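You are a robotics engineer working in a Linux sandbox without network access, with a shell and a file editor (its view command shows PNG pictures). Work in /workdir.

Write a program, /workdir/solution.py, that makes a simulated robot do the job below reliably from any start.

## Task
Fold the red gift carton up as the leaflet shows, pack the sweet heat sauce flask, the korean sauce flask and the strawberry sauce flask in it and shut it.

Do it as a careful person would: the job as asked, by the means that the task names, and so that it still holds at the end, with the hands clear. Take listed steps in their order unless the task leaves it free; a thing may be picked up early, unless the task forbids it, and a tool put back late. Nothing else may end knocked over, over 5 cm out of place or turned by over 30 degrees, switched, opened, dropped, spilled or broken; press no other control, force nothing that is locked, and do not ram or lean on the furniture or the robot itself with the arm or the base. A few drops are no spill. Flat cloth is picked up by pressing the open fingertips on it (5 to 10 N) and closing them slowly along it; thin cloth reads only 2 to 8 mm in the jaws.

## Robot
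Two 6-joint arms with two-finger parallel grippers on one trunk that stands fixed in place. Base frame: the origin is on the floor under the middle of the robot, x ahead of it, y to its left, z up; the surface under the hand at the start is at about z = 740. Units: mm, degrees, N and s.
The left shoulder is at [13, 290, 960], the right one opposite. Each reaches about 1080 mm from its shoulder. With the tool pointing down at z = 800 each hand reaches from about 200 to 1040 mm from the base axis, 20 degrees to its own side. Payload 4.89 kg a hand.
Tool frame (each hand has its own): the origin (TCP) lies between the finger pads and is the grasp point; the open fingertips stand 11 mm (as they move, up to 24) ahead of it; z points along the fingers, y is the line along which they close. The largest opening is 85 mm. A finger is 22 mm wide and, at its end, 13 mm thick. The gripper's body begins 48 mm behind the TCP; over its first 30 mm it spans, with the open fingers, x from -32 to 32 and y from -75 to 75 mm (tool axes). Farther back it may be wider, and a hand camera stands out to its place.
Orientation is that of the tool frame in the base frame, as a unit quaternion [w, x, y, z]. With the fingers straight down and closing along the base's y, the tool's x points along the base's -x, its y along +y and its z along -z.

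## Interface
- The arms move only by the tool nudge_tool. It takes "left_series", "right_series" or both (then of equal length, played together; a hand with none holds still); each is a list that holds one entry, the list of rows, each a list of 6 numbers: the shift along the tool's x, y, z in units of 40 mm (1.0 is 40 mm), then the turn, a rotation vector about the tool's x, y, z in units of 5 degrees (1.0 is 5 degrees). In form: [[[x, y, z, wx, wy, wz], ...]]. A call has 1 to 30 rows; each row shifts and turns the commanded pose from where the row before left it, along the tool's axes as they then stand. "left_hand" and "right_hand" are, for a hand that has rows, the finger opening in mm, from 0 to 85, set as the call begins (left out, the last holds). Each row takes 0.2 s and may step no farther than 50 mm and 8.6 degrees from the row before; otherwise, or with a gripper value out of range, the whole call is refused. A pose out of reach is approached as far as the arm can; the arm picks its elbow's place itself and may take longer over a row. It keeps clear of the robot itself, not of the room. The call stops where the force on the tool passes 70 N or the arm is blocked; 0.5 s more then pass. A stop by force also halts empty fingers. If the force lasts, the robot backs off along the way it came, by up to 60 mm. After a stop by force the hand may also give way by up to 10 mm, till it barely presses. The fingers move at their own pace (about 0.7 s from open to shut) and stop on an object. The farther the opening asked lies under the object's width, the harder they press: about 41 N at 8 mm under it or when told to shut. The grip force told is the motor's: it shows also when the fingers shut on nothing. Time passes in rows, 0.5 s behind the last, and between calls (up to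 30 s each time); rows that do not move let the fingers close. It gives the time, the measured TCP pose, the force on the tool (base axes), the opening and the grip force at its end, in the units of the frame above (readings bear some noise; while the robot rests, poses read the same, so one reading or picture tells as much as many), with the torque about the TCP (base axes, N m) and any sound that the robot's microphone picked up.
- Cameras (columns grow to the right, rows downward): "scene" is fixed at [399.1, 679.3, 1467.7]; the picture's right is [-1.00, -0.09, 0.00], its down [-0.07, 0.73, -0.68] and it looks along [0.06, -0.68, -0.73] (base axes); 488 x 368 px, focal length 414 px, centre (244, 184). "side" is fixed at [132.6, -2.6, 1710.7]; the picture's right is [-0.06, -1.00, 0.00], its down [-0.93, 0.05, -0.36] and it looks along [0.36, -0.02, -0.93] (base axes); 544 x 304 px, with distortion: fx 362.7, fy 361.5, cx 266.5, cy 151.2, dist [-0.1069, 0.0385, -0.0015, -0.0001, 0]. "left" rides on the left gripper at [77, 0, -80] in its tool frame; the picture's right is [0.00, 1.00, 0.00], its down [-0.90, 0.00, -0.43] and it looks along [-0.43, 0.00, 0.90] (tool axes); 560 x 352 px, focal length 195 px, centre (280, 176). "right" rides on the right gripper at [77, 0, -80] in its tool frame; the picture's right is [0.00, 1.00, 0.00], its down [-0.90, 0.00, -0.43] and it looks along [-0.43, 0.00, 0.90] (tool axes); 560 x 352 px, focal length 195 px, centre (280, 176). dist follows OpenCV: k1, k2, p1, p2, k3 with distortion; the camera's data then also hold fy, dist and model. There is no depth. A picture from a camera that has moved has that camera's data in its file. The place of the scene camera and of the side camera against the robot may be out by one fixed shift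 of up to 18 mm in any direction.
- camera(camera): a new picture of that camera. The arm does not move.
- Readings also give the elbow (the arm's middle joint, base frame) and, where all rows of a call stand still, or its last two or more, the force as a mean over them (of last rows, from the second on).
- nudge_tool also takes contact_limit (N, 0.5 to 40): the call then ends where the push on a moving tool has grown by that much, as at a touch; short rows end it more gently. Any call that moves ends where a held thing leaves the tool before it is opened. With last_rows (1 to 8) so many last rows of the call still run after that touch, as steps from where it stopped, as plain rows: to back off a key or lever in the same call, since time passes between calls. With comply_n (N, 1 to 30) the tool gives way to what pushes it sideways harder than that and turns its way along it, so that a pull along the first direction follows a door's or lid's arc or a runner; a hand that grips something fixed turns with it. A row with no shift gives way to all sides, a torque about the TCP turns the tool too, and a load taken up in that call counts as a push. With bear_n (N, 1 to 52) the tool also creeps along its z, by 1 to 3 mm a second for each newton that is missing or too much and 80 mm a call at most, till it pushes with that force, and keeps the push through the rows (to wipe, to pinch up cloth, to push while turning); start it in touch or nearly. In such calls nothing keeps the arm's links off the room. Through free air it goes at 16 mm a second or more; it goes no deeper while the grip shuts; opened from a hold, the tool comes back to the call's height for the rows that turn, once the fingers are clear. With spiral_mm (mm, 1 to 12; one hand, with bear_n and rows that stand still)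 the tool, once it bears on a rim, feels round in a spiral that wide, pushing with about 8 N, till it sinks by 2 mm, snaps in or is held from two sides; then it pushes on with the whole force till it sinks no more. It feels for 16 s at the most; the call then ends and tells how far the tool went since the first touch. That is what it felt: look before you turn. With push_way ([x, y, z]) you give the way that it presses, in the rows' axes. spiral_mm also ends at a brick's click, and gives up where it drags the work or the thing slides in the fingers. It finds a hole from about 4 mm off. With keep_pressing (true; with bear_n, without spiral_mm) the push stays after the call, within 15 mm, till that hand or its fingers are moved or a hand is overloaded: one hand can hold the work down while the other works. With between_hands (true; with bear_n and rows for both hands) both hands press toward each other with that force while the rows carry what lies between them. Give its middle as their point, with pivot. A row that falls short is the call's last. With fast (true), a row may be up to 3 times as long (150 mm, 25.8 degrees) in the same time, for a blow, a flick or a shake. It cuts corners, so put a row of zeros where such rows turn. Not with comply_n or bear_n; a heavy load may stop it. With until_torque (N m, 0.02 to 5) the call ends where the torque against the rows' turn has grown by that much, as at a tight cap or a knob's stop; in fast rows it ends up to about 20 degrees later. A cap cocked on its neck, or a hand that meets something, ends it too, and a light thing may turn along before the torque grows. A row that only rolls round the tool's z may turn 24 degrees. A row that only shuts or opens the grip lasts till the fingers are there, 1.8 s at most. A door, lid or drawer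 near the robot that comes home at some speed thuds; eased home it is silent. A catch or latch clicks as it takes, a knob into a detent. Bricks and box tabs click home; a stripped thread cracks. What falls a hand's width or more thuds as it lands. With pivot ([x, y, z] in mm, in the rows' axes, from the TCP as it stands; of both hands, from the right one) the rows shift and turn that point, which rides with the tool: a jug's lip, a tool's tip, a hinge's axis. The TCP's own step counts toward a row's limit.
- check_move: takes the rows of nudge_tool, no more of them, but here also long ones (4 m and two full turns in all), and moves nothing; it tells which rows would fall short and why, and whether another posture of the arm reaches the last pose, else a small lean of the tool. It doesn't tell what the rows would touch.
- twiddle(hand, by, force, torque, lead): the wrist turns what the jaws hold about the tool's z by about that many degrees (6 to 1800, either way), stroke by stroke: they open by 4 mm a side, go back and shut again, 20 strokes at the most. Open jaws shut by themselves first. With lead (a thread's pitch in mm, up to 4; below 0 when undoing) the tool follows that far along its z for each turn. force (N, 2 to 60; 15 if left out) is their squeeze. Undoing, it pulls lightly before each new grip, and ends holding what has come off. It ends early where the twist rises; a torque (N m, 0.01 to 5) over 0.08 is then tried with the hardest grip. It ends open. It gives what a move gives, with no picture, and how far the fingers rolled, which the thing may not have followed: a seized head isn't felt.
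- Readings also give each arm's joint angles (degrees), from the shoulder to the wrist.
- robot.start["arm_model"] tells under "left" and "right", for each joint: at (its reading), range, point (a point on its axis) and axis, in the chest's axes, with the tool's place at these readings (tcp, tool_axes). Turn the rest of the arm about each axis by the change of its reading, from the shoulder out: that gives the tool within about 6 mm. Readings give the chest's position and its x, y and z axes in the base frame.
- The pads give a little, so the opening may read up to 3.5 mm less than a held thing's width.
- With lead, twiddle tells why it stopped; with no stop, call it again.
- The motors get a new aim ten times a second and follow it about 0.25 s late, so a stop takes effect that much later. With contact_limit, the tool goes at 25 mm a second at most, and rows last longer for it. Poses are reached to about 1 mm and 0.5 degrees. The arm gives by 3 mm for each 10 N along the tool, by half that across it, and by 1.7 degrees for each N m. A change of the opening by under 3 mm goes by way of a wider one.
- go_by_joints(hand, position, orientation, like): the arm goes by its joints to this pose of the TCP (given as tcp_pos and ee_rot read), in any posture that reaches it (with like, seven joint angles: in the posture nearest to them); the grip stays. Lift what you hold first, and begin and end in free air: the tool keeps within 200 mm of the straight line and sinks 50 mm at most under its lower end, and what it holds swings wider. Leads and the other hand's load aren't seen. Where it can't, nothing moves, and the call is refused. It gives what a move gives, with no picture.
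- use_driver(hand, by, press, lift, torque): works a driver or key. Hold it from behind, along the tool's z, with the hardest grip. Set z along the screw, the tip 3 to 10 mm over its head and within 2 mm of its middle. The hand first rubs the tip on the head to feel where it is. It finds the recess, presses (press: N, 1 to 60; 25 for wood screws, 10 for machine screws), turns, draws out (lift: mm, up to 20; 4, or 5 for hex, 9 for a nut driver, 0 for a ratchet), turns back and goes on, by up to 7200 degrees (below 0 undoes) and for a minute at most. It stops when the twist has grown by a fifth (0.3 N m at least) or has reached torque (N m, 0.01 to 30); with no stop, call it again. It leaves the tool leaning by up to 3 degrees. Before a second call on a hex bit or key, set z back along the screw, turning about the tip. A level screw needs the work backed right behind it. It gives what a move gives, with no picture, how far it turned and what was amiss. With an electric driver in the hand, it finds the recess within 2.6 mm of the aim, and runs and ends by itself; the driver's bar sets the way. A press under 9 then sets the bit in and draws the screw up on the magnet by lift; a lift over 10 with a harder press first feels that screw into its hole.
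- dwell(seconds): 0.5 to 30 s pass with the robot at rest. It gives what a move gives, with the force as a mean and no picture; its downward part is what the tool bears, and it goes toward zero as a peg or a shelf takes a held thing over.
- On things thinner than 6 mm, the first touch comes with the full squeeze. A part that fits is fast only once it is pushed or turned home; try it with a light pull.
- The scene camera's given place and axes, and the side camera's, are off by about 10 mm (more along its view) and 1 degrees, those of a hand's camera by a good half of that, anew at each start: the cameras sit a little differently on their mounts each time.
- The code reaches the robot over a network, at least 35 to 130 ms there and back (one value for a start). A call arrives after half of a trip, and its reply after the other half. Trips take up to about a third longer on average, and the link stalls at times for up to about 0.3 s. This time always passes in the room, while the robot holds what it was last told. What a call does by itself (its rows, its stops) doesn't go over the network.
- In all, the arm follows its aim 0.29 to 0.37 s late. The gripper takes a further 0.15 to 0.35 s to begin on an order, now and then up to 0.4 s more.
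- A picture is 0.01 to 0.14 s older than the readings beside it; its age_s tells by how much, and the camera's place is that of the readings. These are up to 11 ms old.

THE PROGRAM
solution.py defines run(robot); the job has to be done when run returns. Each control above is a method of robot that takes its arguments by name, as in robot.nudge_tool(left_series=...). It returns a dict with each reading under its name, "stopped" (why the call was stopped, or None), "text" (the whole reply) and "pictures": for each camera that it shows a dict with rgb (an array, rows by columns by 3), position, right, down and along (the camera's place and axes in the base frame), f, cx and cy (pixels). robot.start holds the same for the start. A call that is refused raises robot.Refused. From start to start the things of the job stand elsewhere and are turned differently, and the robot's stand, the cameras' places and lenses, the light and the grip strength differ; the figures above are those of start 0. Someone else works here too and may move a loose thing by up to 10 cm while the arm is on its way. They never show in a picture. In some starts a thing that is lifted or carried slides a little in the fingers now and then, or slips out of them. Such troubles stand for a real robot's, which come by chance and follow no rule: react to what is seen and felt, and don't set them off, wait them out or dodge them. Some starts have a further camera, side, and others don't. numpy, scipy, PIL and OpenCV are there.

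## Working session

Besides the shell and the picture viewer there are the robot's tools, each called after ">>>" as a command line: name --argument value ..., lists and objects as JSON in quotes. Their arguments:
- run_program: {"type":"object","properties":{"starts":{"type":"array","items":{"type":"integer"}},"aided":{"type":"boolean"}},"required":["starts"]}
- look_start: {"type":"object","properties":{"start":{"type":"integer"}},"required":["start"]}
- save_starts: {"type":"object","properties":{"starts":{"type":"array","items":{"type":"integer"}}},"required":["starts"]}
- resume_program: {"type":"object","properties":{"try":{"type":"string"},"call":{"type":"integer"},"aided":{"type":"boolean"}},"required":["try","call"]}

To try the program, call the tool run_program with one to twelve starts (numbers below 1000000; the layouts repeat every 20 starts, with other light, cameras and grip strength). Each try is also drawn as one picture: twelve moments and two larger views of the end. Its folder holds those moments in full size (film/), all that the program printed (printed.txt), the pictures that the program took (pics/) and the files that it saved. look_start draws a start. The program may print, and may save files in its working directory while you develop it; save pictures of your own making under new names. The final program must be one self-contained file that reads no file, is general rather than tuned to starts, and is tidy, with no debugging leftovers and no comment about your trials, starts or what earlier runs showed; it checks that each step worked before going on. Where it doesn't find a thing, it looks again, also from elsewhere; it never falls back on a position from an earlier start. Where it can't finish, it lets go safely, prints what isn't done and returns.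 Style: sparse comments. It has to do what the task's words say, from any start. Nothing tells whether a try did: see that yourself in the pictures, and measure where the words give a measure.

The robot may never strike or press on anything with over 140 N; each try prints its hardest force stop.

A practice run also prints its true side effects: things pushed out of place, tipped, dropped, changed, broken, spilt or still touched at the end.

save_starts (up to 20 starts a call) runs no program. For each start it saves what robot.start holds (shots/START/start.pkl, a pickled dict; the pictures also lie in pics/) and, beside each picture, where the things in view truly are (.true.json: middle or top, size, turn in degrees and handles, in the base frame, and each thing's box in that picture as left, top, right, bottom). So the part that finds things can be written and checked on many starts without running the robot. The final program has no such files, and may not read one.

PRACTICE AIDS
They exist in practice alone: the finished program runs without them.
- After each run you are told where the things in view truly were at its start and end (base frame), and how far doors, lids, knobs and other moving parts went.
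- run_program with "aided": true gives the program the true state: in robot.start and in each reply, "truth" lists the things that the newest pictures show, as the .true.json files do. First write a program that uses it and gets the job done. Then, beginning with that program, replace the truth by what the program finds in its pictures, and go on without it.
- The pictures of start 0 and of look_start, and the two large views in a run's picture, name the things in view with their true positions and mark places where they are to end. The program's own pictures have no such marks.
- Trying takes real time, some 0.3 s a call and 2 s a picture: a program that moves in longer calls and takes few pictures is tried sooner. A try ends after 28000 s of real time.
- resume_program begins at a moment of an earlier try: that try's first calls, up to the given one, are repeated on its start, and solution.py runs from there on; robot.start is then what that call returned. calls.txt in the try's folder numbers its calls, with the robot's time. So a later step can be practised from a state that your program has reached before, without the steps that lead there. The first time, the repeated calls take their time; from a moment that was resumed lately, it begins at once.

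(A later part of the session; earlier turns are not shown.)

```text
truly, at the end (base frame, mm): red gift carton middle [531.0, 237.0, 741.0], turned -87.0 degrees; sweet heat sauce flask middle [529.0, 233.0, 751.0], turned -85.0 degrees; red gift carton inside top [535.0, 237.0, 743.0], turned -87.0 degrees; korean sauce flask middle [524.0, 231.0, 768.0], turned -89.0 degrees; strawberry sauce flask middle [528.0, 232.0, 785.0], turned -87.0 degrees; red gift carton right wall top middle [535.0, 157.0, 812.0], turned to 92.1 degrees (shut 90.0, open 0.0); red gift carton left wall top middle [527.0, 317.0, 812.0], turned to 90.6 degrees (shut 90.0, open 0.0); red gift carton right lid wing middle [537.0, 167.0, 784.0], turned to 93.5 degrees (shut 90.0, open 0.0); red gift carton right outer wall middle [536.0, 154.0, 777.0], turned to 89.6 degrees (shut 90.0, open 0.0); red gift carton left outer wall middle [527.0, 321.0, 777.0], turned to 89.6 degrees (shut 90.0, open 0.0); red gift carton left lid wing middle [530.0, 307.0, 784.0], turned to 94.9 degrees (shut 90.0, open 0.0); red gift carton right front ear middle [505.0, 156.0, 777.0], turned to 89.4 degrees (shut 90.0, open 0.0); red gift carton right inner wall middle [535.0, 161.0, 778.0], turned to 87.3 degrees (shut 90.0, open 0.0); red gift carton left inner wall middle [527.0, 313.0, 778.0], turned to 88.8 degrees (shut 90.0, open 0.0); red gift carton left front ear middle [497.0, 316.0, 777.0], turned to 89.4 degrees (shut 90.0, open 0.0); red gift carton right back ear middle [564.0, 159.0, 775.0], turned to 89.5 degrees (shut 90.0, open 0.0)
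truly, parts that move: red gift carton left lid wing turns from 90 (shut) to 0 (open) degrees: 0 at the start, 0 to 167.2 on the way, 94.9 at the end; red gift carton left back ear turns from 90 (shut) to 0 (open) degrees: 0 at the start, -78.8 to 148.5 on the way, 90 at the end; red gift carton back wall turns from 90 (shut) to 0 (open) degrees: -0 at the start, -0.1 to 165.9 on the way, 84.2 at the end; red gift carton lid turns from 90 (shut) to 0 (open) degrees: -0 at the start, -85.8 to 91.6 on the way, 91.5 at the end; red gift carton left outer wall turns from 90 (shut) to 0 (open) degrees: 0 at the start, -0.2 to 90.4 on the way, 89.6 at the end; red gift carton left wall top turns from 90 (shut) to 0 (open) degrees: -0 at the start, -0 to 94.2 on the way, 90.6 at the end; red gift carton tuck flap turns from 90 (shut) to 0 (open) degrees: -0 at the start, -17 to 114.8 on the way, 88 at the end; red gift carton left inner wall turns from 90 (shut) to 0 (open) degrees: -0 at the start, -0.1 to 135.2 on the way, 88.8 at the end
The carton is folded, packed and shut.

start 90815: the program ran to its end; ended at 664 s after 404 calls; force stops 0; side effects: none; picture: runs/057_start90815/film.png
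truly, at the start (base frame, mm): red gift carton middle [432.0, 209.0, 741.0], turned -79.0 degrees; sweet heat sauce flask middle [573.0, -113.0, 752.0], turned 175.0 degrees; red gift carton inside top [436.0, 210.0, 743.0], turned -79.0 degrees; korean sauce flask middle [561.0, -194.0, 752.0], turned 168.0 degrees; strawberry sauce flask middle [549.0, -275.0, 752.0], turned 174.0 degrees; gift carton leaflet middle [785.0, -220.0, 873.0], turned -90.0 degrees; red gift carton left lid wing middle [583.0, 337.0, 741.0], turned to 0.0 degrees (shut 90.0, open 0.0); red gift carton lid middle [602.0, 241.0, 741.0], turned to -0.0 degrees (shut 90.0, open 0.0); red gift carton left back ear middle [497.0, 326.0, 741.0], turned to 0.0 degrees (shut 90.0, open 0.0); red gift carton back wall middle [518.0, 225.0, 741.0], turned to -0.0 degrees (shut 90.0, open 0.0); red gift carton tuck flap middle [682.0, 257.0, 741.0], turned to -0.0 degrees (shut 90.0, open 0.0); cream flask tray middle [564.0, -195.0, 747.0], turned 172.0 degrees; red gift carton right lid wing middle [619.0, 145.0, 741.0], turned to 0.0 degrees (shut 90.0, open 0.0); red gift carton left outer wall middle [410.0, 326.0, 741.0], turned to 0.0 degrees (shut 90.0, open 0.0); red gift carton right back ear middle [536.0, 124.0, 741.0], turned to 0.0 degrees (shut 90.0, open 0.0); red gift carton left wall top middle [403.0, 364.0, 741.0], turned to -0.0 degrees (shut 90.0, open 0.0)
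truly, at the end (base frame, mm): red gift carton middle [533.0, 232.0, 741.0], turned -84.0 degrees; sweet heat sauce flask middle [535.0, 227.0, 751.0], turned -83.0 degrees; red gift carton inside top [537.0, 233.0, 743.0], turned -84.0 degrees; korean sauce flask middle [531.0, 229.0, 768.0], turned -86.0 degrees; strawberry sauce flask middle [532.0, 226.0, 785.0], turned -85.0 degrees; red gift carton left wall top middle [525.0, 312.0, 813.0], turned to 90.3 degrees (shut 90.0, open 0.0); red gift carton right wall top middle [541.0, 152.0, 812.0], turned to 91.2 degrees (shut 90.0, open 0.0); red gift carton left outer wall middle [525.0, 315.0, 777.0], turned to 89.6 degrees (shut 90.0, open 0.0); red gift carton left lid wing middle [528.0, 302.0, 784.0], turned to 94.3 degrees (shut 90.0, open 0.0); red gift carton left front ear middle [495.0, 309.0, 777.0], turned to 89.4 degrees (shut 90.0, open 0.0); red gift carton left inner wall middle [526.0, 308.0, 778.0], turned to 89.1 degrees (shut 90.0, open 0.0); red gift carton right outer wall middle [541.0, 149.0, 777.0], turned to 89.6 degrees (shut 90.0, open 0.0); red gift carton right lid wing middle [542.0, 163.0, 784.0], turned to 94.5 degrees (shut 90.0, open 0.0); red gift carton left back ear middle [553.0, 315.0, 775.0], turned to 89.5 degrees (shut 90.0, open 0.0); red gift carton right front ear middle [511.0, 149.0, 777.0], turned to 89.4 degrees (shut 90.0, open 0.0); red gift carton right inner wall middle [541.0, 156.0, 778.0], turned to 88.2 degrees (shut 90.0, open 0.0)
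truly, parts that move: red gift carton left lid wing turns from 90 (shut) to 0 (open) degrees: 0 at the start, 0 to 166.5 on the way, 94.3 at the end; red gift carton lid turns from 90 (shut) to 0 (open) degrees: -0 at the start, -87 to 91.6 on the way, 91.5 at the end; red gift carton left back ear turns from 90 (shut) to 0 (open) degrees: 0 at the start, -78.8 to 151.7 on the way, 89.5 at the end; red gift carton back wall turns from 90 (shut) to 0 (open) degrees: -0 at the start, -0 to 166 on the way, 91.1 at the end; red gift carton tuck flap turns from 90 (shut) to 0 (open) degrees: -0 at the start, -17.9 to 114.3 on the way, 88 at the end; red gift carton right lid wing turns from 90 (shut) to 0 (open) degrees: 0 at the start, 0 to 166.6 on the way, 94.5 at the end; red gift carton left outer wall turns from 90 (shut) to 0 (open) degrees: 0 at the start, -0.2 to 90.4 on the way, 89.6 at the end; red gift carton right back ear turns from 90 (shut) to 0 (open) degrees: 0 at the start, -78.8 to 147.2 on the way, 89.5 at the end
The carton is folded, packed and shut.
```

```bash
cd /workdir && cmp solution.py old/v056/solution.py && echo same && ls runs | grep -E '^05[67]' && ls runs/057_420 runs/057_420/pics | head -80; type mont 2>/dev/null; ls /workdir | head -80
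```

```text
same
056_start412
056_start413
056_start414
056_start415
056_start416
056_start417
056_start418
056_start419
056_start423
056_start430
056_start441
056_start447
057_start1532
057_start420
057_start422
057_start424
057_start425
057_start426
057_start428
057_start429
057_start431
057_start52344
057_start7739
057_start90815
b.sh
core.py
dev.py
dry.py
e1.py
e10.py
e11.py
e12.py
e2.py
e3.py
e4.py
e5.py
e6.py
e7.py
e8.py
e9.py
eyes.py
feas.py
final.py
flask.py
flask_v1.py
fo.py
ft.py
fv.py
hands.py
ht.py
it.py
job.py
job_old.py
kin.py
last.sh
lay.py
lg.sh
lib.py
lib0.py
lid.py
log.txt
logs.sh
m.py
mock.py
mont.py
ms.py
ms2.py
ms3.py
old
ortho.py
pics
pt.py
runs
shots
show.py
sn.py
solution.py
start0
t1.py
t2.py
t3.py
t4.py
t5.py
t6.py
t7.py
table.py
tr.py
tt.py
tt2.py
v
vp.py
vt.py
vt2.py
vw.pyls: cannot access 'runs/057_420': No such file or directory
ls: cannot access 'runs/057_420/pics': No such file or directory
```

```bash
cd /workdir && cat mont.py; ls runs/057_start420 runs/057_start420/film; for d in runs/057_* runs/056_*; do echo "$d: $(ls $d/pics/*.png | sed 's/.*_//; s/.png//' | cut -c1 | tr -d '\n')"; done; for d in runs/057_* runs/056_*; do echo "== $d"; cat $d/printed.txt; done
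```

```text
import sys, cv2, numpy as np
def mont(files, out, cols=2, scale=1.0, labels=None):
    ims=[cv2.imread(f) if isinstance(f,str) else f for f in files]
    ims=[cv2.resize(i,None,fx=scale,fy=scale,interpolation=cv2.INTER_CUBIC) for i in ims]
    h=max(i.shape[0] for i in ims); w=max(i.shape[1] for i in ims)
    rows=(len(ims)+cols-1)//cols
    M=np.zeros((rows*h,cols*w,3),np.uint8)
    for k,i in enumerate(ims):
        r,c=divmod(k,cols); M[r*h:r*h+i.shape[0],c*w:c*w+i.shape[1]]=i
        if labels: cv2.putText(M,str(labels[k]),(c*w+4,r*h+16),cv2.FONT_HERSHEY_SIMPLEX,0.5,(0,255,255),1)
    cv2.imwrite(out,M)
if __name__=='__main__':
    out=sys.argv[1]; cols=int(sys.argv[2]); sc=float(sys.argv[3]); fs=sys.argv[4:]
    mont(fs,out,cols,sc,[f[-28:] for f in fs])
runs/057_start420:
calls.txt
film
film.png
pics
printed.txt
solution.py

runs/057_start420/film:
00_0s.png
01_26s.png
02_64s.png
03_88s.png
04_130s.png
05_165s.png
06_240s.png
07_300s.png
08_417s.png
09_517s.png
10_678s.png
11_738s.png
runs/057_start1532: lrsslrlrlrlrlrlrlrlrlrlrlrlrlrlrlrlrlrlrlrlrlrlrlrlrlrlrlrlrlrlrlrlrlrlrlrlrlrlrlrlrlrrrlrrrlrrrlrlrlrlrlrlrlrlrlrlrlr
runs/057_start420: lrsslrlrlrlrlrlrlrlrlrlrlrlrlrlrlrlrlrlrlrlrlrlrlrlrlrlrlrlrlrlrlrlrlrlrlrlrlrrrlrrrlrrrlrlrlrlrlrlrlrlrlrlrlr
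runs/057_start422: lrsslrlrlrlrlrlrlrlrlrlrlrlrlrlrlrlrlrlrlrlrlrlrlrlrlrlrlrlrlrlrlrlrlrlrlrlrlrrrlrrrrrlrrrlrlrlrlrlrlrlrlrlrlrlr
runs/057_start424: lrsslrlrlrlrlrlrlrlrlrlrlrlrlrlrlrlrlrlrlrlrlrlrlrlrlrlrlrlrlrlrlrlrlrlrlrlrlrlrlrrrlrrrlrrrlrlrlrlrlrlrlrlrlrlrlr
runs/057_start425: lrsslrlrlrlrlrlrlrlrlrlrlrlrlrlrlrlrlrlrlrlrlrlrlrlrlrlrlrlrlrlrlrlrlrlrlrlrlrlrlrlrlrrrlrrrlrrrlrlrlrlrlrlrlrlrlrlrlr
runs/057_start426: lrsslrlrlrlrlrlrlrlrlrlrlrlrlrlrlrlrlrlrlrlrlrlrlrlrlrlrlrlrlrlrlrlrlrlrlrlrlrlrlrrrlrrrlrrrlrlrlrlrlrlrlrlrlrlrlr
runs/057_start428: lrsslrlrlrlrlrlrlrlrlrlrlrlrlrlrlrlrlrlrlrlrlrlrlrlrlrlrlrlrlrlrlrlrlrlrlrlrlrlrlrrrlrrrlrrrlrlrlrlrlrlrlrlrlrlrlr
runs/057_start429: lrsslrlrlrlrlrlrlrlrlrlrlrlrlrlrlrlrlrlrlrlrlrlrlrlrlrlrlrlrlrlrlrlrlrlrlrlrlrrrlrrrlrrrlrlrlrlrlrlrlrlrlrlrlr
runs/057_start431: lrsslrlrlrlrlrlrlrlrlrlrlrlrlrlrlrlrlrlrlrlrlrlrlrlrlrlrlrlrlrlrlrlrlrlrlrlrlrlrlrlrlrrrlrrrlrrrlrlrlrlrlrlrlrlrlrlrlr
runs/057_start52344: lrsslrlrlrlrlrlrlrlrlrlrlrlrlrlrlrlrlrlrlrlrlrlrlrlrlrlrlrlrlrlrlrlrlrlrlrlrlrlrlrlrlrrrlrrrlrrrlrlrlrlrlrlrlrlrlrlrlr
runs/057_start7739: lrsslrlrlrlrlrlrlrlrlrlrlrlrlrlrlrlrlrlrlrlrlrlrlrlrlrlrlrlrlrlrlrlrlrlrlrlrlrlrlrrrlrrrlrrrlrlrlrlrlrlrlrlrlrlrlr
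runs/057_start90815: lrsslrlrlrlrlrlrlrlrlrlrlrlrlrlrlrlrlrlrlrlrlrlrlrlrlrlrlrlrlrlrlrlrlrlrlrlrlrrrlrrrlrrrlrlrlrlrlrlrlrlrlrlrlr
runs/056_start412: lrsslrlrlrlrlrlrlrlrlrlrlrlrlrlrlrlrlrlrlrlrlrlrlrlrlrlrlrlrlrlrlrlrlrlrlrlrlrlrlrlrlrrrlrrrlrrrlrlrlrlrlrlrlrlrlrlrlr
runs/056_start413: lrsslrlrlrlrlrlrlrlrlrlrlrlrlrlrlrlrlrlrlrlrlrlrlrlrlrlrlrlrlrlrlrlrlrlrlrlrlrlrlrlrlrrrrlrrrlrrrlrlrlrlrlrlrlrlrlrlrlr
runs/056_start414: lrsslrlrlrlrlrlrlrlrlrlrlrlrlrlrlrlrlrlrlrlrlrlrlrlrlrlrlrlrlrlrlrlrlrlrlrlrlrlrlrlrlrlrlrrrlrrrlrrrlrlrlrlrlrlrlrlrlrlrlr
runs/056_start415: lrsslrlrlrlrlrlrlrlrlrlrlrlrlrlrlrlrlrlrlrlrlrlrlrlrlrlrlrlrlrlrlrlrlrlrlrlrlrrrlrrrlrrrlrlrlrlrlrlrlrlrlrlrlr
runs/056_start416: lrsslrlrlrlrlrlrlrlrlrlrlrlrlrlrlrlrlrlrlrlrlrlrlrlrlrlrlrlrlrlrlrlrlrlrlrlrlrlrlrrrlrrrlrrrlrlrlrlrlrlrlrlrlrlrlr
runs/056_start417: lrsslrlrlrlrlrlrlrlrlrlrlrlrlrlrlrlrlrlrlrlrlrlrlrlrlrlrlrlrlrlrlrlrlrlrlrlrlrlrlrrrlrrrlrrrlrlrlrlrlrlrlrlrlrlrlr
runs/056_start418: lrsslrlrlrlrlrlrlrlrlrlrlrlrlrlrlrlrlrlrlrlrlrlrlrlrlrlrlrlrlrlrlrlrlrlrlrlrlrrrlrrrlrrrlrlrlrlrlrlrlrlrlrlrlr
runs/056_start419: lrsslrlrlrlrlrlrlrlrlrlrlrlrlrlrlrlrlrlrlrlrlrlrlrlrlrlrlrlrlrlrlrlrlrlrlrlrlrrrlrrrlrrrlrlrlrlrlrlrlrlrlrlrlr
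runs/056_start423: lrsslrlrlrlrlrlrlrlrlrlrlrlrlrlrlrlrlrlrlrlrlrlrlrlrlrlrlrlrlrlrlrlrlrlrlrlrlrrrlrrrlrrrlrlrlrlrlrlrlrlrlrlrlr
runs/056_start430: lrsslrlrlrlrlrlrlrlrlrlrlrlrlrlrlrlrlrlrlrlrlrlrlrlrlrlrlrlrlrlrlrlrlrlrlrlrlrlrlrrrlrrrlrrrlrlrlrlrlrlrlrlrlrlrlr
runs/056_start441: lrsslrlrlrlrlrlrlrlrlrlrlrlrlrlrlrlrlrlrlrlrlrlrlrlrlrlrlrlrlrlrlrlrlrlrlrlrlrlrlrrrlrrrlrrrlrlrlrlrlrlrlrlrlrlrlr
runs/056_start447: lrsslrlrlrlrlrlrlrlrlrlrlrlrlrlrlrlrlrlrlrlrlrlrlrlrlrlrlrlrlrlrlrlrlrlrlrlrlrlrlrlrlrrrlrrrlrrrlrlrlrlrlrlrlrlrlrlrlr
== runs/057_start1532
The carton is folded, packed and shut.
== runs/057_start420
The carton is folded, packed and shut.
== runs/057_start422
The carton is folded, packed and shut.
== runs/057_start424
The carton is folded, packed and shut.
== runs/057_start425
The carton is folded, packed and shut.
== runs/057_start426
The carton is folded, packed and shut.
== runs/057_start428
The carton is folded, packed and shut.
== runs/057_start429
The carton is folded, packed and shut.
== runs/057_start431
The carton is folded, packed and shut.
== runs/057_start52344
The carton is folded, packed and shut.
== runs/057_start7739
The carton is folded, packed and shut.
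== runs/057_start90815
The carton is folded, packed and shut.
== runs/056_start412
The carton is folded, packed and shut.
== runs/056_start413
The carton is folded, packed and shut.
== runs/056_start414
The carton is folded, packed and shut.
== runs/056_start415
The carton is folded, packed and shut.
== runs/056_start416
The carton is folded, packed and shut.
== runs/056_start417
The carton is folded, packed and shut.
== runs/056_start418
The carton is folded, packed and shut.
== runs/056_start419
The carton is folded, packed and shut.
== runs/056_start423
The carton is folded, packed and shut.
== runs/056_start430
The carton is folded, packed and shut.
== runs/056_start441
The carton is folded, packed and shut.
== runs/056_start447
The carton is folded, packed and shut.
```

```bash
cd /workdir && python3 mont.py v/end057.png 4 0.75 $(for d in runs/057_*; do ls $d/pics/*_right.png | tail -1; done) && ls runs/057_start422/pics/*.png | sed -n '76,96p'; ls runs/056_start413/pics/*.png | sed -n '84,100p'; grep -n "def " solution.py | sed -n 1,200p
```

```text
runs/057_start422/pics/328_right.png
runs/057_start422/pics/334_left.png
runs/057_start422/pics/335_right.png
runs/057_start422/pics/337_right.png
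runs/057_start422/pics/340_right.png
runs/057_start422/pics/347_left.png
runs/057_start422/pics/348_right.png
runs/057_start422/pics/354_right.png
runs/057_start422/pics/356_right.png
runs/057_start422/pics/364_right.png
runs/057_start422/pics/366_right.png
runs/057_start422/pics/374_left.png
runs/057_start422/pics/375_right.png
runs/057_start422/pics/380_right.png
runs/057_start422/pics/382_right.png
runs/057_start422/pics/390_left.png
runs/057_start422/pics/391_right.png
runs/057_start422/pics/396_left.png
runs/057_start422/pics/397_right.png
runs/057_start422/pics/416_left.png
runs/057_start422/pics/417_right.png
runs/056_start413/pics/355_right.png
runs/056_start413/pics/361_left.png
runs/056_start413/pics/362_right.png
runs/056_start413/pics/364_right.png
runs/056_start413/pics/366_right.png
runs/056_start413/pics/369_right.png
runs/056_start413/pics/376_left.png
runs/056_start413/pics/377_right.png
runs/056_start413/pics/382_right.png
runs/056_start413/pics/385_right.png
runs/056_start413/pics/392_left.png
runs/056_start413/pics/393_right.png
runs/056_start413/pics/398_right.png
runs/056_start413/pics/400_right.png
runs/056_start413/pics/408_left.png
runs/056_start413/pics/409_right.png
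runs/056_start413/pics/414_left.png
15:def vec(*v):
23:def unit(v):
28:def turn(axis, deg):
32:def cos(deg):
36:def sin(deg):
40:def tan(deg):
44:def tool(xdir, lean=(0, 0, 0)):
51:def reach(gap):
56:def steps(a, b, size):
60:def sweep(pose, size, *stations):
71:    def __init__(self, robot):
78:    def read(self, s, name):
81:    def pose(self, s):
85:    def force(self, s):
88:    def take(self, reply):
94:    def aim(self, s):
100:    def split(p0, M0, way, step, astep):
110:    def rows(p0, M0, poses):
118:    def play(self, ways, gaps=None, step=42, astep=7.5, wait=0, still=0, loaded=False, **options):
157:def arc(x, y, r, a, b):
161:def whole(half):
165:def blank():
187:    def __init__(self):
208:    def fold(self, q):
217:    def inside(self, q, inset=5):
222:def each(A, v):
226:def sample(image, uv):
231:def morph(mask, how, size):
238:    def __init__(self, s, picture, mount, wood):
250:    def place(self):
254:    def pixels(self, points):
260:    def lookup(self, image, points):
266:    def cast(self, uv, height):
278:    def __init__(self):
283:    def view(self, s, picture):
286:    def learn_wood(self, views, q):
296:    def outline(self, view, A, b):
309:    def edges(self, view, q, span):
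346:    def fit(self, views, guess, doubt, calibrate=False):
367:    def favour(self, views, q, other):
375:    def search(self, views, q, far, yaws, pitch):
393:def find_flask(view, name, middle, far, top=21):
402:    def grid(more, pitch):
405:    def mean(layer, part):
408:    def match(middle, far, yaw, pitch):
409:        def band(y0, width, length):
440:    def __init__(self, views, shape, q):
458:    def cell(self, points):
461:    def distance(self, free):
465:    def room(self, field, points, poses):
472:    def cramp(self, poses, flat):
486:    def goal(self, flat, near):
491:    def apart(a, b):
494:    def way(self, start, goal):
496:        def rub(a, b):
508:def wall_way(deg):
515:    def __init__(self, robot):
523:    def O(self):
527:    def C(self):
530:    def picture(self, s):
533:    def angle(self, name):
536:    def expect(self, angles, doubt=7, drift=2.5):
541:    def look(self, *others, shift=3):
565:    def confirm(self, name, low, high, *instead):
569:    def world(self, tip, M, gap):
572:    def local(self, p):
575:    def axes(self, s):
578:    def opening(self, s):
581:    def tip(self, s):
585:    def felt(self, s):
588:    def go(self, s, way, gap=None, **options):
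595:    def shift(self, s, d, **options):
598:    def grip(self, s, gap, rows=3):
602:    def on_card(self, s):
605:    def route(self, s, tip, M, gap, height):
607:        def parts(A):
623:    def travel(self, places, height=110, late=None):
633:    def approach(self, places, height=110, late=None, restore=None):
644:    def hold_down(self, s, force=40, level=3):
650:    def press(self, s, force):
663:    def keep_hold(self, moving):
668:    def lift(self, s):
673:    def behind(hinge, u, n, length, r, M, half=13):
683:    def raise_edge(self, s, edge, out, lengths, M):
685:        def way(deg):
717:    def survey(self):
733:    def calibrate(self):
740:    def drag(self, goal, flat):
746:        def frame(t):
750:        def strain(pair):
776:    def bring(self, flat):
789:    def over(s, x, gap, lean, y=0):
792:    def hold_side(self, s, height=130):
799:    def pinch_flap(self):
818:    def back_wall(self):
822:        def axes(deg):
825:        def taut(chain, flap, r):
828:        def at(wall, lid, d=92):
853:    def front_wall(self):
854:        def at(deg):
859:        def on_edge(deg):
887:    def fork(s, f, deg, lean=8, r=33, off=0, out=0, slant=0):
896:    def ear(self, s, f):
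898:        def at(deg, **more):
927:    def ears(self):
934:    def under(self, s, gap, root, bend, lean):
936:        def u(deg):
944:    def swing(self, s, gap, *stations):
948:    def floor(s):
951:    def outer_wall(self, s):
975:    def outer_walls(self):
979:    def roll(self, s):
981:        def rest():
994:    def seat(self, f):
1013:    def tuck(self, s):
1022:    def astride(s):
1025:    def bear(self, s, gap, force):
1031:    def latch(self, s):
1045:    def unpress(self, s):
1050:    def park(self, s):
1053:    def slide(self, goal):
1060:    def inner_walls(self):
1084:    def seek(self, name):
1094:    def draw_clear(self, cap, M):
1108:    def pick(self, name, place, yaw):
1109:        def above(height, along=0):
1140:    def stow(self, name, level):
1160:    def on_top(self, level):
1170:    def pack(self, level):
1181:    def edgewise(wall, lid, d, flap=None):
1188:    def raise_lid(self):
1190:        def at(deg, off, depth=25):
1208:    def slope(self):
1211:    def take_lid(self, s):
1220:    def wing(self, s):
1221:        def at(deg):
1239:    def wings(self):
1247:    def hold_rim(self, s):
1256:    def flap(self):
1267:    def closing(self, gap):
1269:        def on_lid(lid, r):
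1272:        def astride(lid, flap, r):
1288:    def close(self, gap=56):
1297:    def reopen(self):
1299:        def at(lid, off=0):
1307:    def inspect(self):
1309:        def votes(angles):
1321:    def shut(self):
1333:    def let_go(self):
1345:def run(robot):
```

View /workdir/v/end057.png

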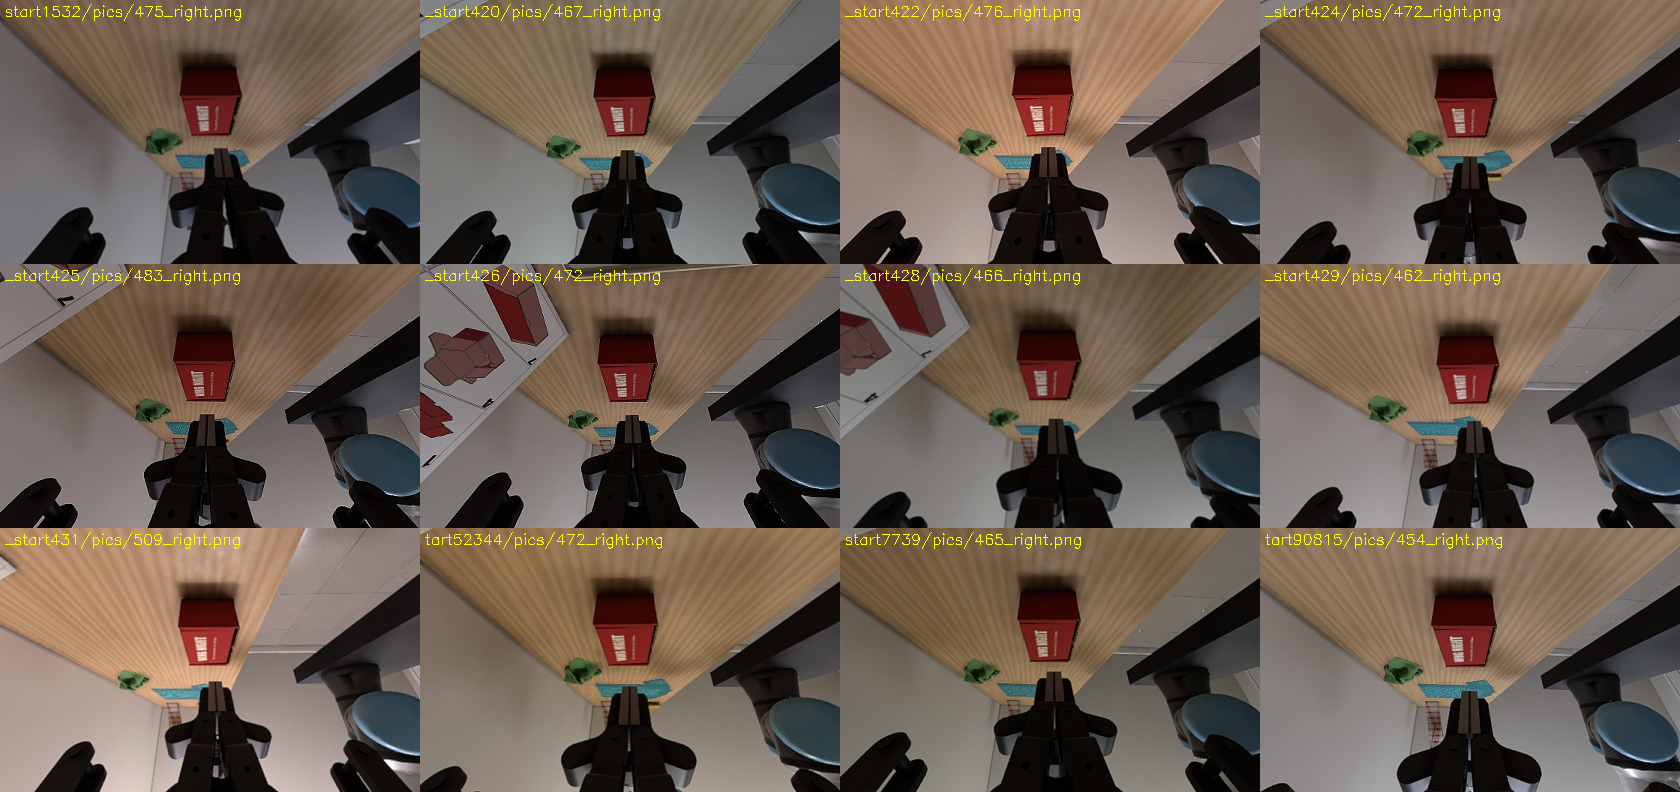

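```bash
cd /workdir && sed -n 1084,1180p solution.py; P=runs/057_start422/pics; Q=runs/056_start413/pics; python3 mont.py v/x422.png 3 1.0 $P/348_right.png $P/354_right.png $P/356_right.png $P/364_right.png $P/366_right.png $P/375_right.png $Q/364_right.png $Q/366_right.png $Q/369_right.png; sed -n '346,376p' runs/057_start422/calls.txt | cut -c1-200; echo; sed -n '360,378p' runs/056_start413/calls.txt | cut -c1-200
```

```text
    def seek(self, name):
        """Looks for a flask from one place after another, over the tray and on the way to the box."""
        x = max(400, self.table.front + 180)
        for dx, y, roll in ((0, -130, 0), (80, -200, 25), (40, 40, 0), (110, -60, -50), (20, 150, -30), (0, -220, 50)):
            M = self.C.T @ turn(EZ, roll) @ tool(-EX)
            self.travel({R: (self.local(vec(x + dx, y, TABLE + 190)), M, 85)}, 170)
            found = find_flask(self.picture(R), name, vec(x + dx, y), 260)
            if found and found[0][0] < self.table.back - 240 and (abs(self.local(found[0])[:2]) > (85, 55)).any():
                yield found

    def draw_clear(self, cap, M):
        """Draws a flask away, by its cap, from the thing that a finger has come down on. Returns by how much."""
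        self.shift(R, -EZ * 3, still=2, loaded=True)
        twist = self.C.T @ self.read(R, 'ft_torque')
        aside = M[:, 1] * np.sign(np.cross(twist, EZ) @ M[:, 1]) * 22
        self.shift(R, EZ * 25, step=15)
        self.go(R, [(cap + EZ * 36, M)], 26, still=3)
        self.go(R, [(cap + EZ * 22, M), (cap, M)], step=5, contact_limit=6)
        start = self.tip(R)
        if self.grip(R, 0) > 8:
            self.shift(R, aside + EZ, step=5, contact_limit=4)
        self.shift(R, EZ * 60, gap=26, wait=4, step=20)
        return self.C @ (self.tip(R) - start) * (1, 1, 0)

    def pick(self, name, place, yaw):
        def above(height, along=0):
            axis = end * vec(cos(yaw), sin(yaw), 0)
            return vec(*self.local(place + axis * along)[:2], height), self.C.T @ tool(axis)

        for height, along, gap in ((70, 0, 70), (105, -30, 70), (70, 0, 66), (120, 30, 60), (70, 0, 58), (70, 0, 66)):
            end = 1 if cos(yaw - 225) > 0 else -1  # keeps the wrist off its stops
            self.travel({R: (*above(height, along), gap)}, 130)
            found = find_flask(self.picture(R), name, place, 110)
            if found:
                moved = np.linalg.norm(found[0] - place) > 15 or cos(found[1] - yaw) < cos(15)
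                place, yaw = found
                if moved:
                    continue
                # The open fingers stay over the tray's rim; they go deeper once they are close to the flask.
                low = 16.5 - 5 * (self.table.room(self.table.things, [(0, 0)], place) > 5)
                self.go(R, [above(55), above(32)], step=20)
                self.go(R, [above(low)], step=5, contact_limit=6)
                if self.tip(R)[2] > low + 3:
                    self.go(R, [above(self.tip(R)[2] + 6)])
                self.grip(R, 55, 2)
                self.go(R, [above(low - 7)], step=2, contact_limit=4)
                if self.tip(R)[2] > low + 2.5:
                    place = place + self.draw_clear(*above(low - 9, 48 * end))
                elif 44 < self.grip(R, 0) < 54:
                    return True
                else:
                    self.go(R, [above(70)], gap, wait=3, step=20)
            elif height > 70:
                break
        return False

    def stow(self, name, level):
        """Carries the held flask low over the table and sets it into the box. Returns whether it got there."""
        M, place = tool(EX), vec(0, -3, 0)
        over = self.world(place + EZ * 100, M, 50)
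        if self.tip(R)[0] > 200:
            way = self.route(R, vec(195, -3, 42), M, 50, 42) + [self.world(vec(150, -3, 100), M, 50), over]
        else:
            way = self.route(R, place + EZ * 100, M, 50, 100)
        self.play({R: way}, still=1, step=44)
        arrived = self.opening(R) > 40
        self.look()
        if self.opening(R) > 40:
            found = find_flask(self.views[1], name, self.pose(R)[0], 25, self.tip(R)[2] + 12)
            if found:
                place[0] = (self.tip(R) - self.local(found[0]))[0]
            self.go(R, [(place + EZ * 100, M), (place + EZ * 62, M)], step=20)
            self.go(R, [(place + EZ * max(31, 7 + 17 * level), M)], step=5, contact_limit=3)
        self.go(R, [(self.tip(R) + EZ * 2, M), (place + EZ * 110, M)], 57, wait=3, step=30)
        return arrived

    def on_top(self, level):
        """Whether this flask's label shows in the box, and not that of the one packed before it."""
        for tip in (vec(0, -3, 110), vec(-25, -20, 130)):
            self.travel({R: (tip, tool(EX), 85)}, 130)
            view = self.picture(R)
            seen = [k for k in range(level + 1) if find_flask(view, FLASKS[k], self.O, 40, 20 + 17 * k)]
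            if seen == [level]:
                return True
        return False

    def pack(self, level):
        name = FLASKS[level]
        for _ in range(6):
            if not any(self.pick(name, *found) for found in self.seek(name)):
                break
            if self.stow(name, level):
                return
        if not self.on_top(level):
            raise Failed('the %s flask cannot be picked up' % name)

    @staticmethod
346 560.9 s nudge_tool
347 563.6 s nudge_tool
348 568.5 s nudge_tool
349 568.6 s camera
350 568.7 s camera
351 569.6 s nudge_tool
352 571.1 s nudge_tool
353 572.6 s nudge_tool
354 573.9 s nudge_tool
355 575.2 s nudge_tool
356 578.1 s nudge_tool
357 579.6 s nudge_tool
358 582.2 s nudge_tool
359 583.5 s nudge_tool
360 584.4 s nudge_tool
361 588.3 s nudge_tool
362 591.0 s nudge_tool
363 592.4 s nudge_tool
364 597.3 s nudge_tool
365 602.0 s nudge_tool
366 605.7 s nudge_tool
367 609.6 s nudge_tool
368 609.6 s camera
369 609.7 s camera
370 613.2 s nudge_tool
371 616.7 s nudge_tool
372 616.7 s camera
373 616.8 s camera
374 618.5 s nudge_tool
375 621.0 s nudge_tool
376 622.3 s nudge_tool

360 589.7 s nudge_tool
361 592.4 s nudge_tool
362 592.4 s camera
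363 592.5 s camera
364 594.2 s nudge_tool
365 596.1 s nudge_tool
366 599.0 s nudge_tool
367 603.1 s nudge_tool
368 603.2 s camera
369 603.3 s camera
370 604.2 s nudge_tool
371 605.8 s nudge_tool
372 607.0 s nudge_tool
373 608.4 s nudge_tool
374 609.7 s nudge_tool
375 611.0 s nudge_tool
376 614.1 s nudge_tool
377 615.6 s nudge_tool
378 618.1 s nudge_tool
```

View /workdir/v/x422.png

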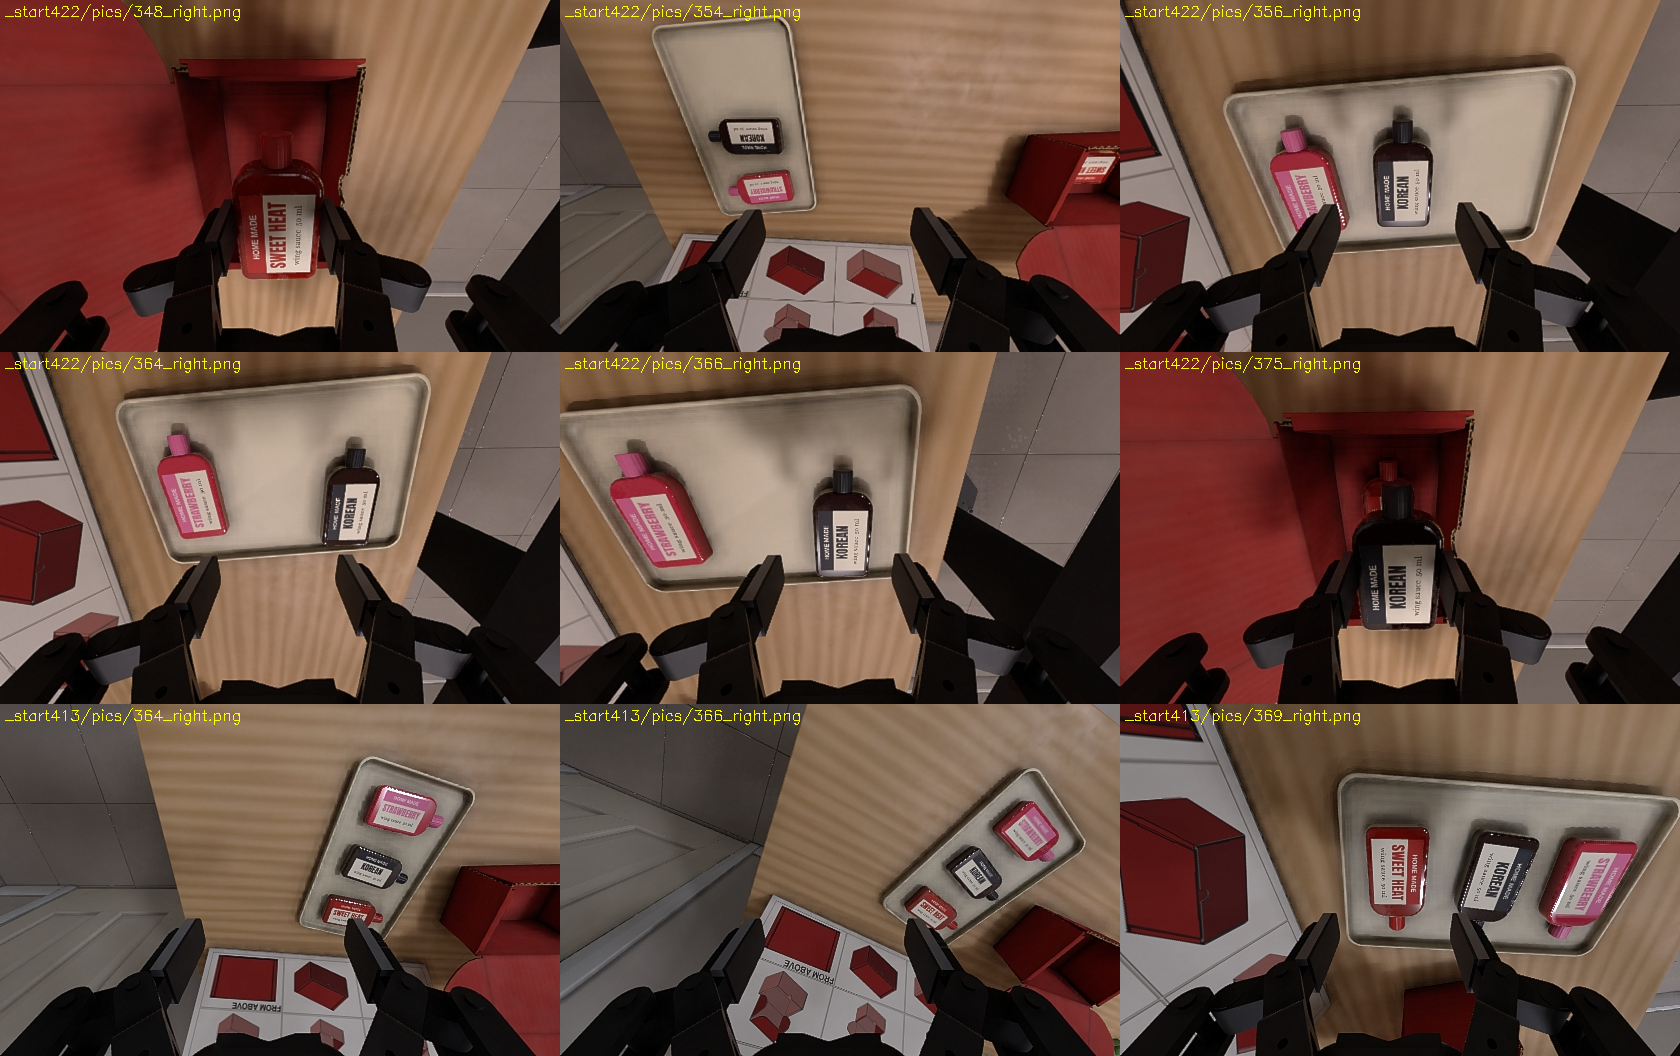

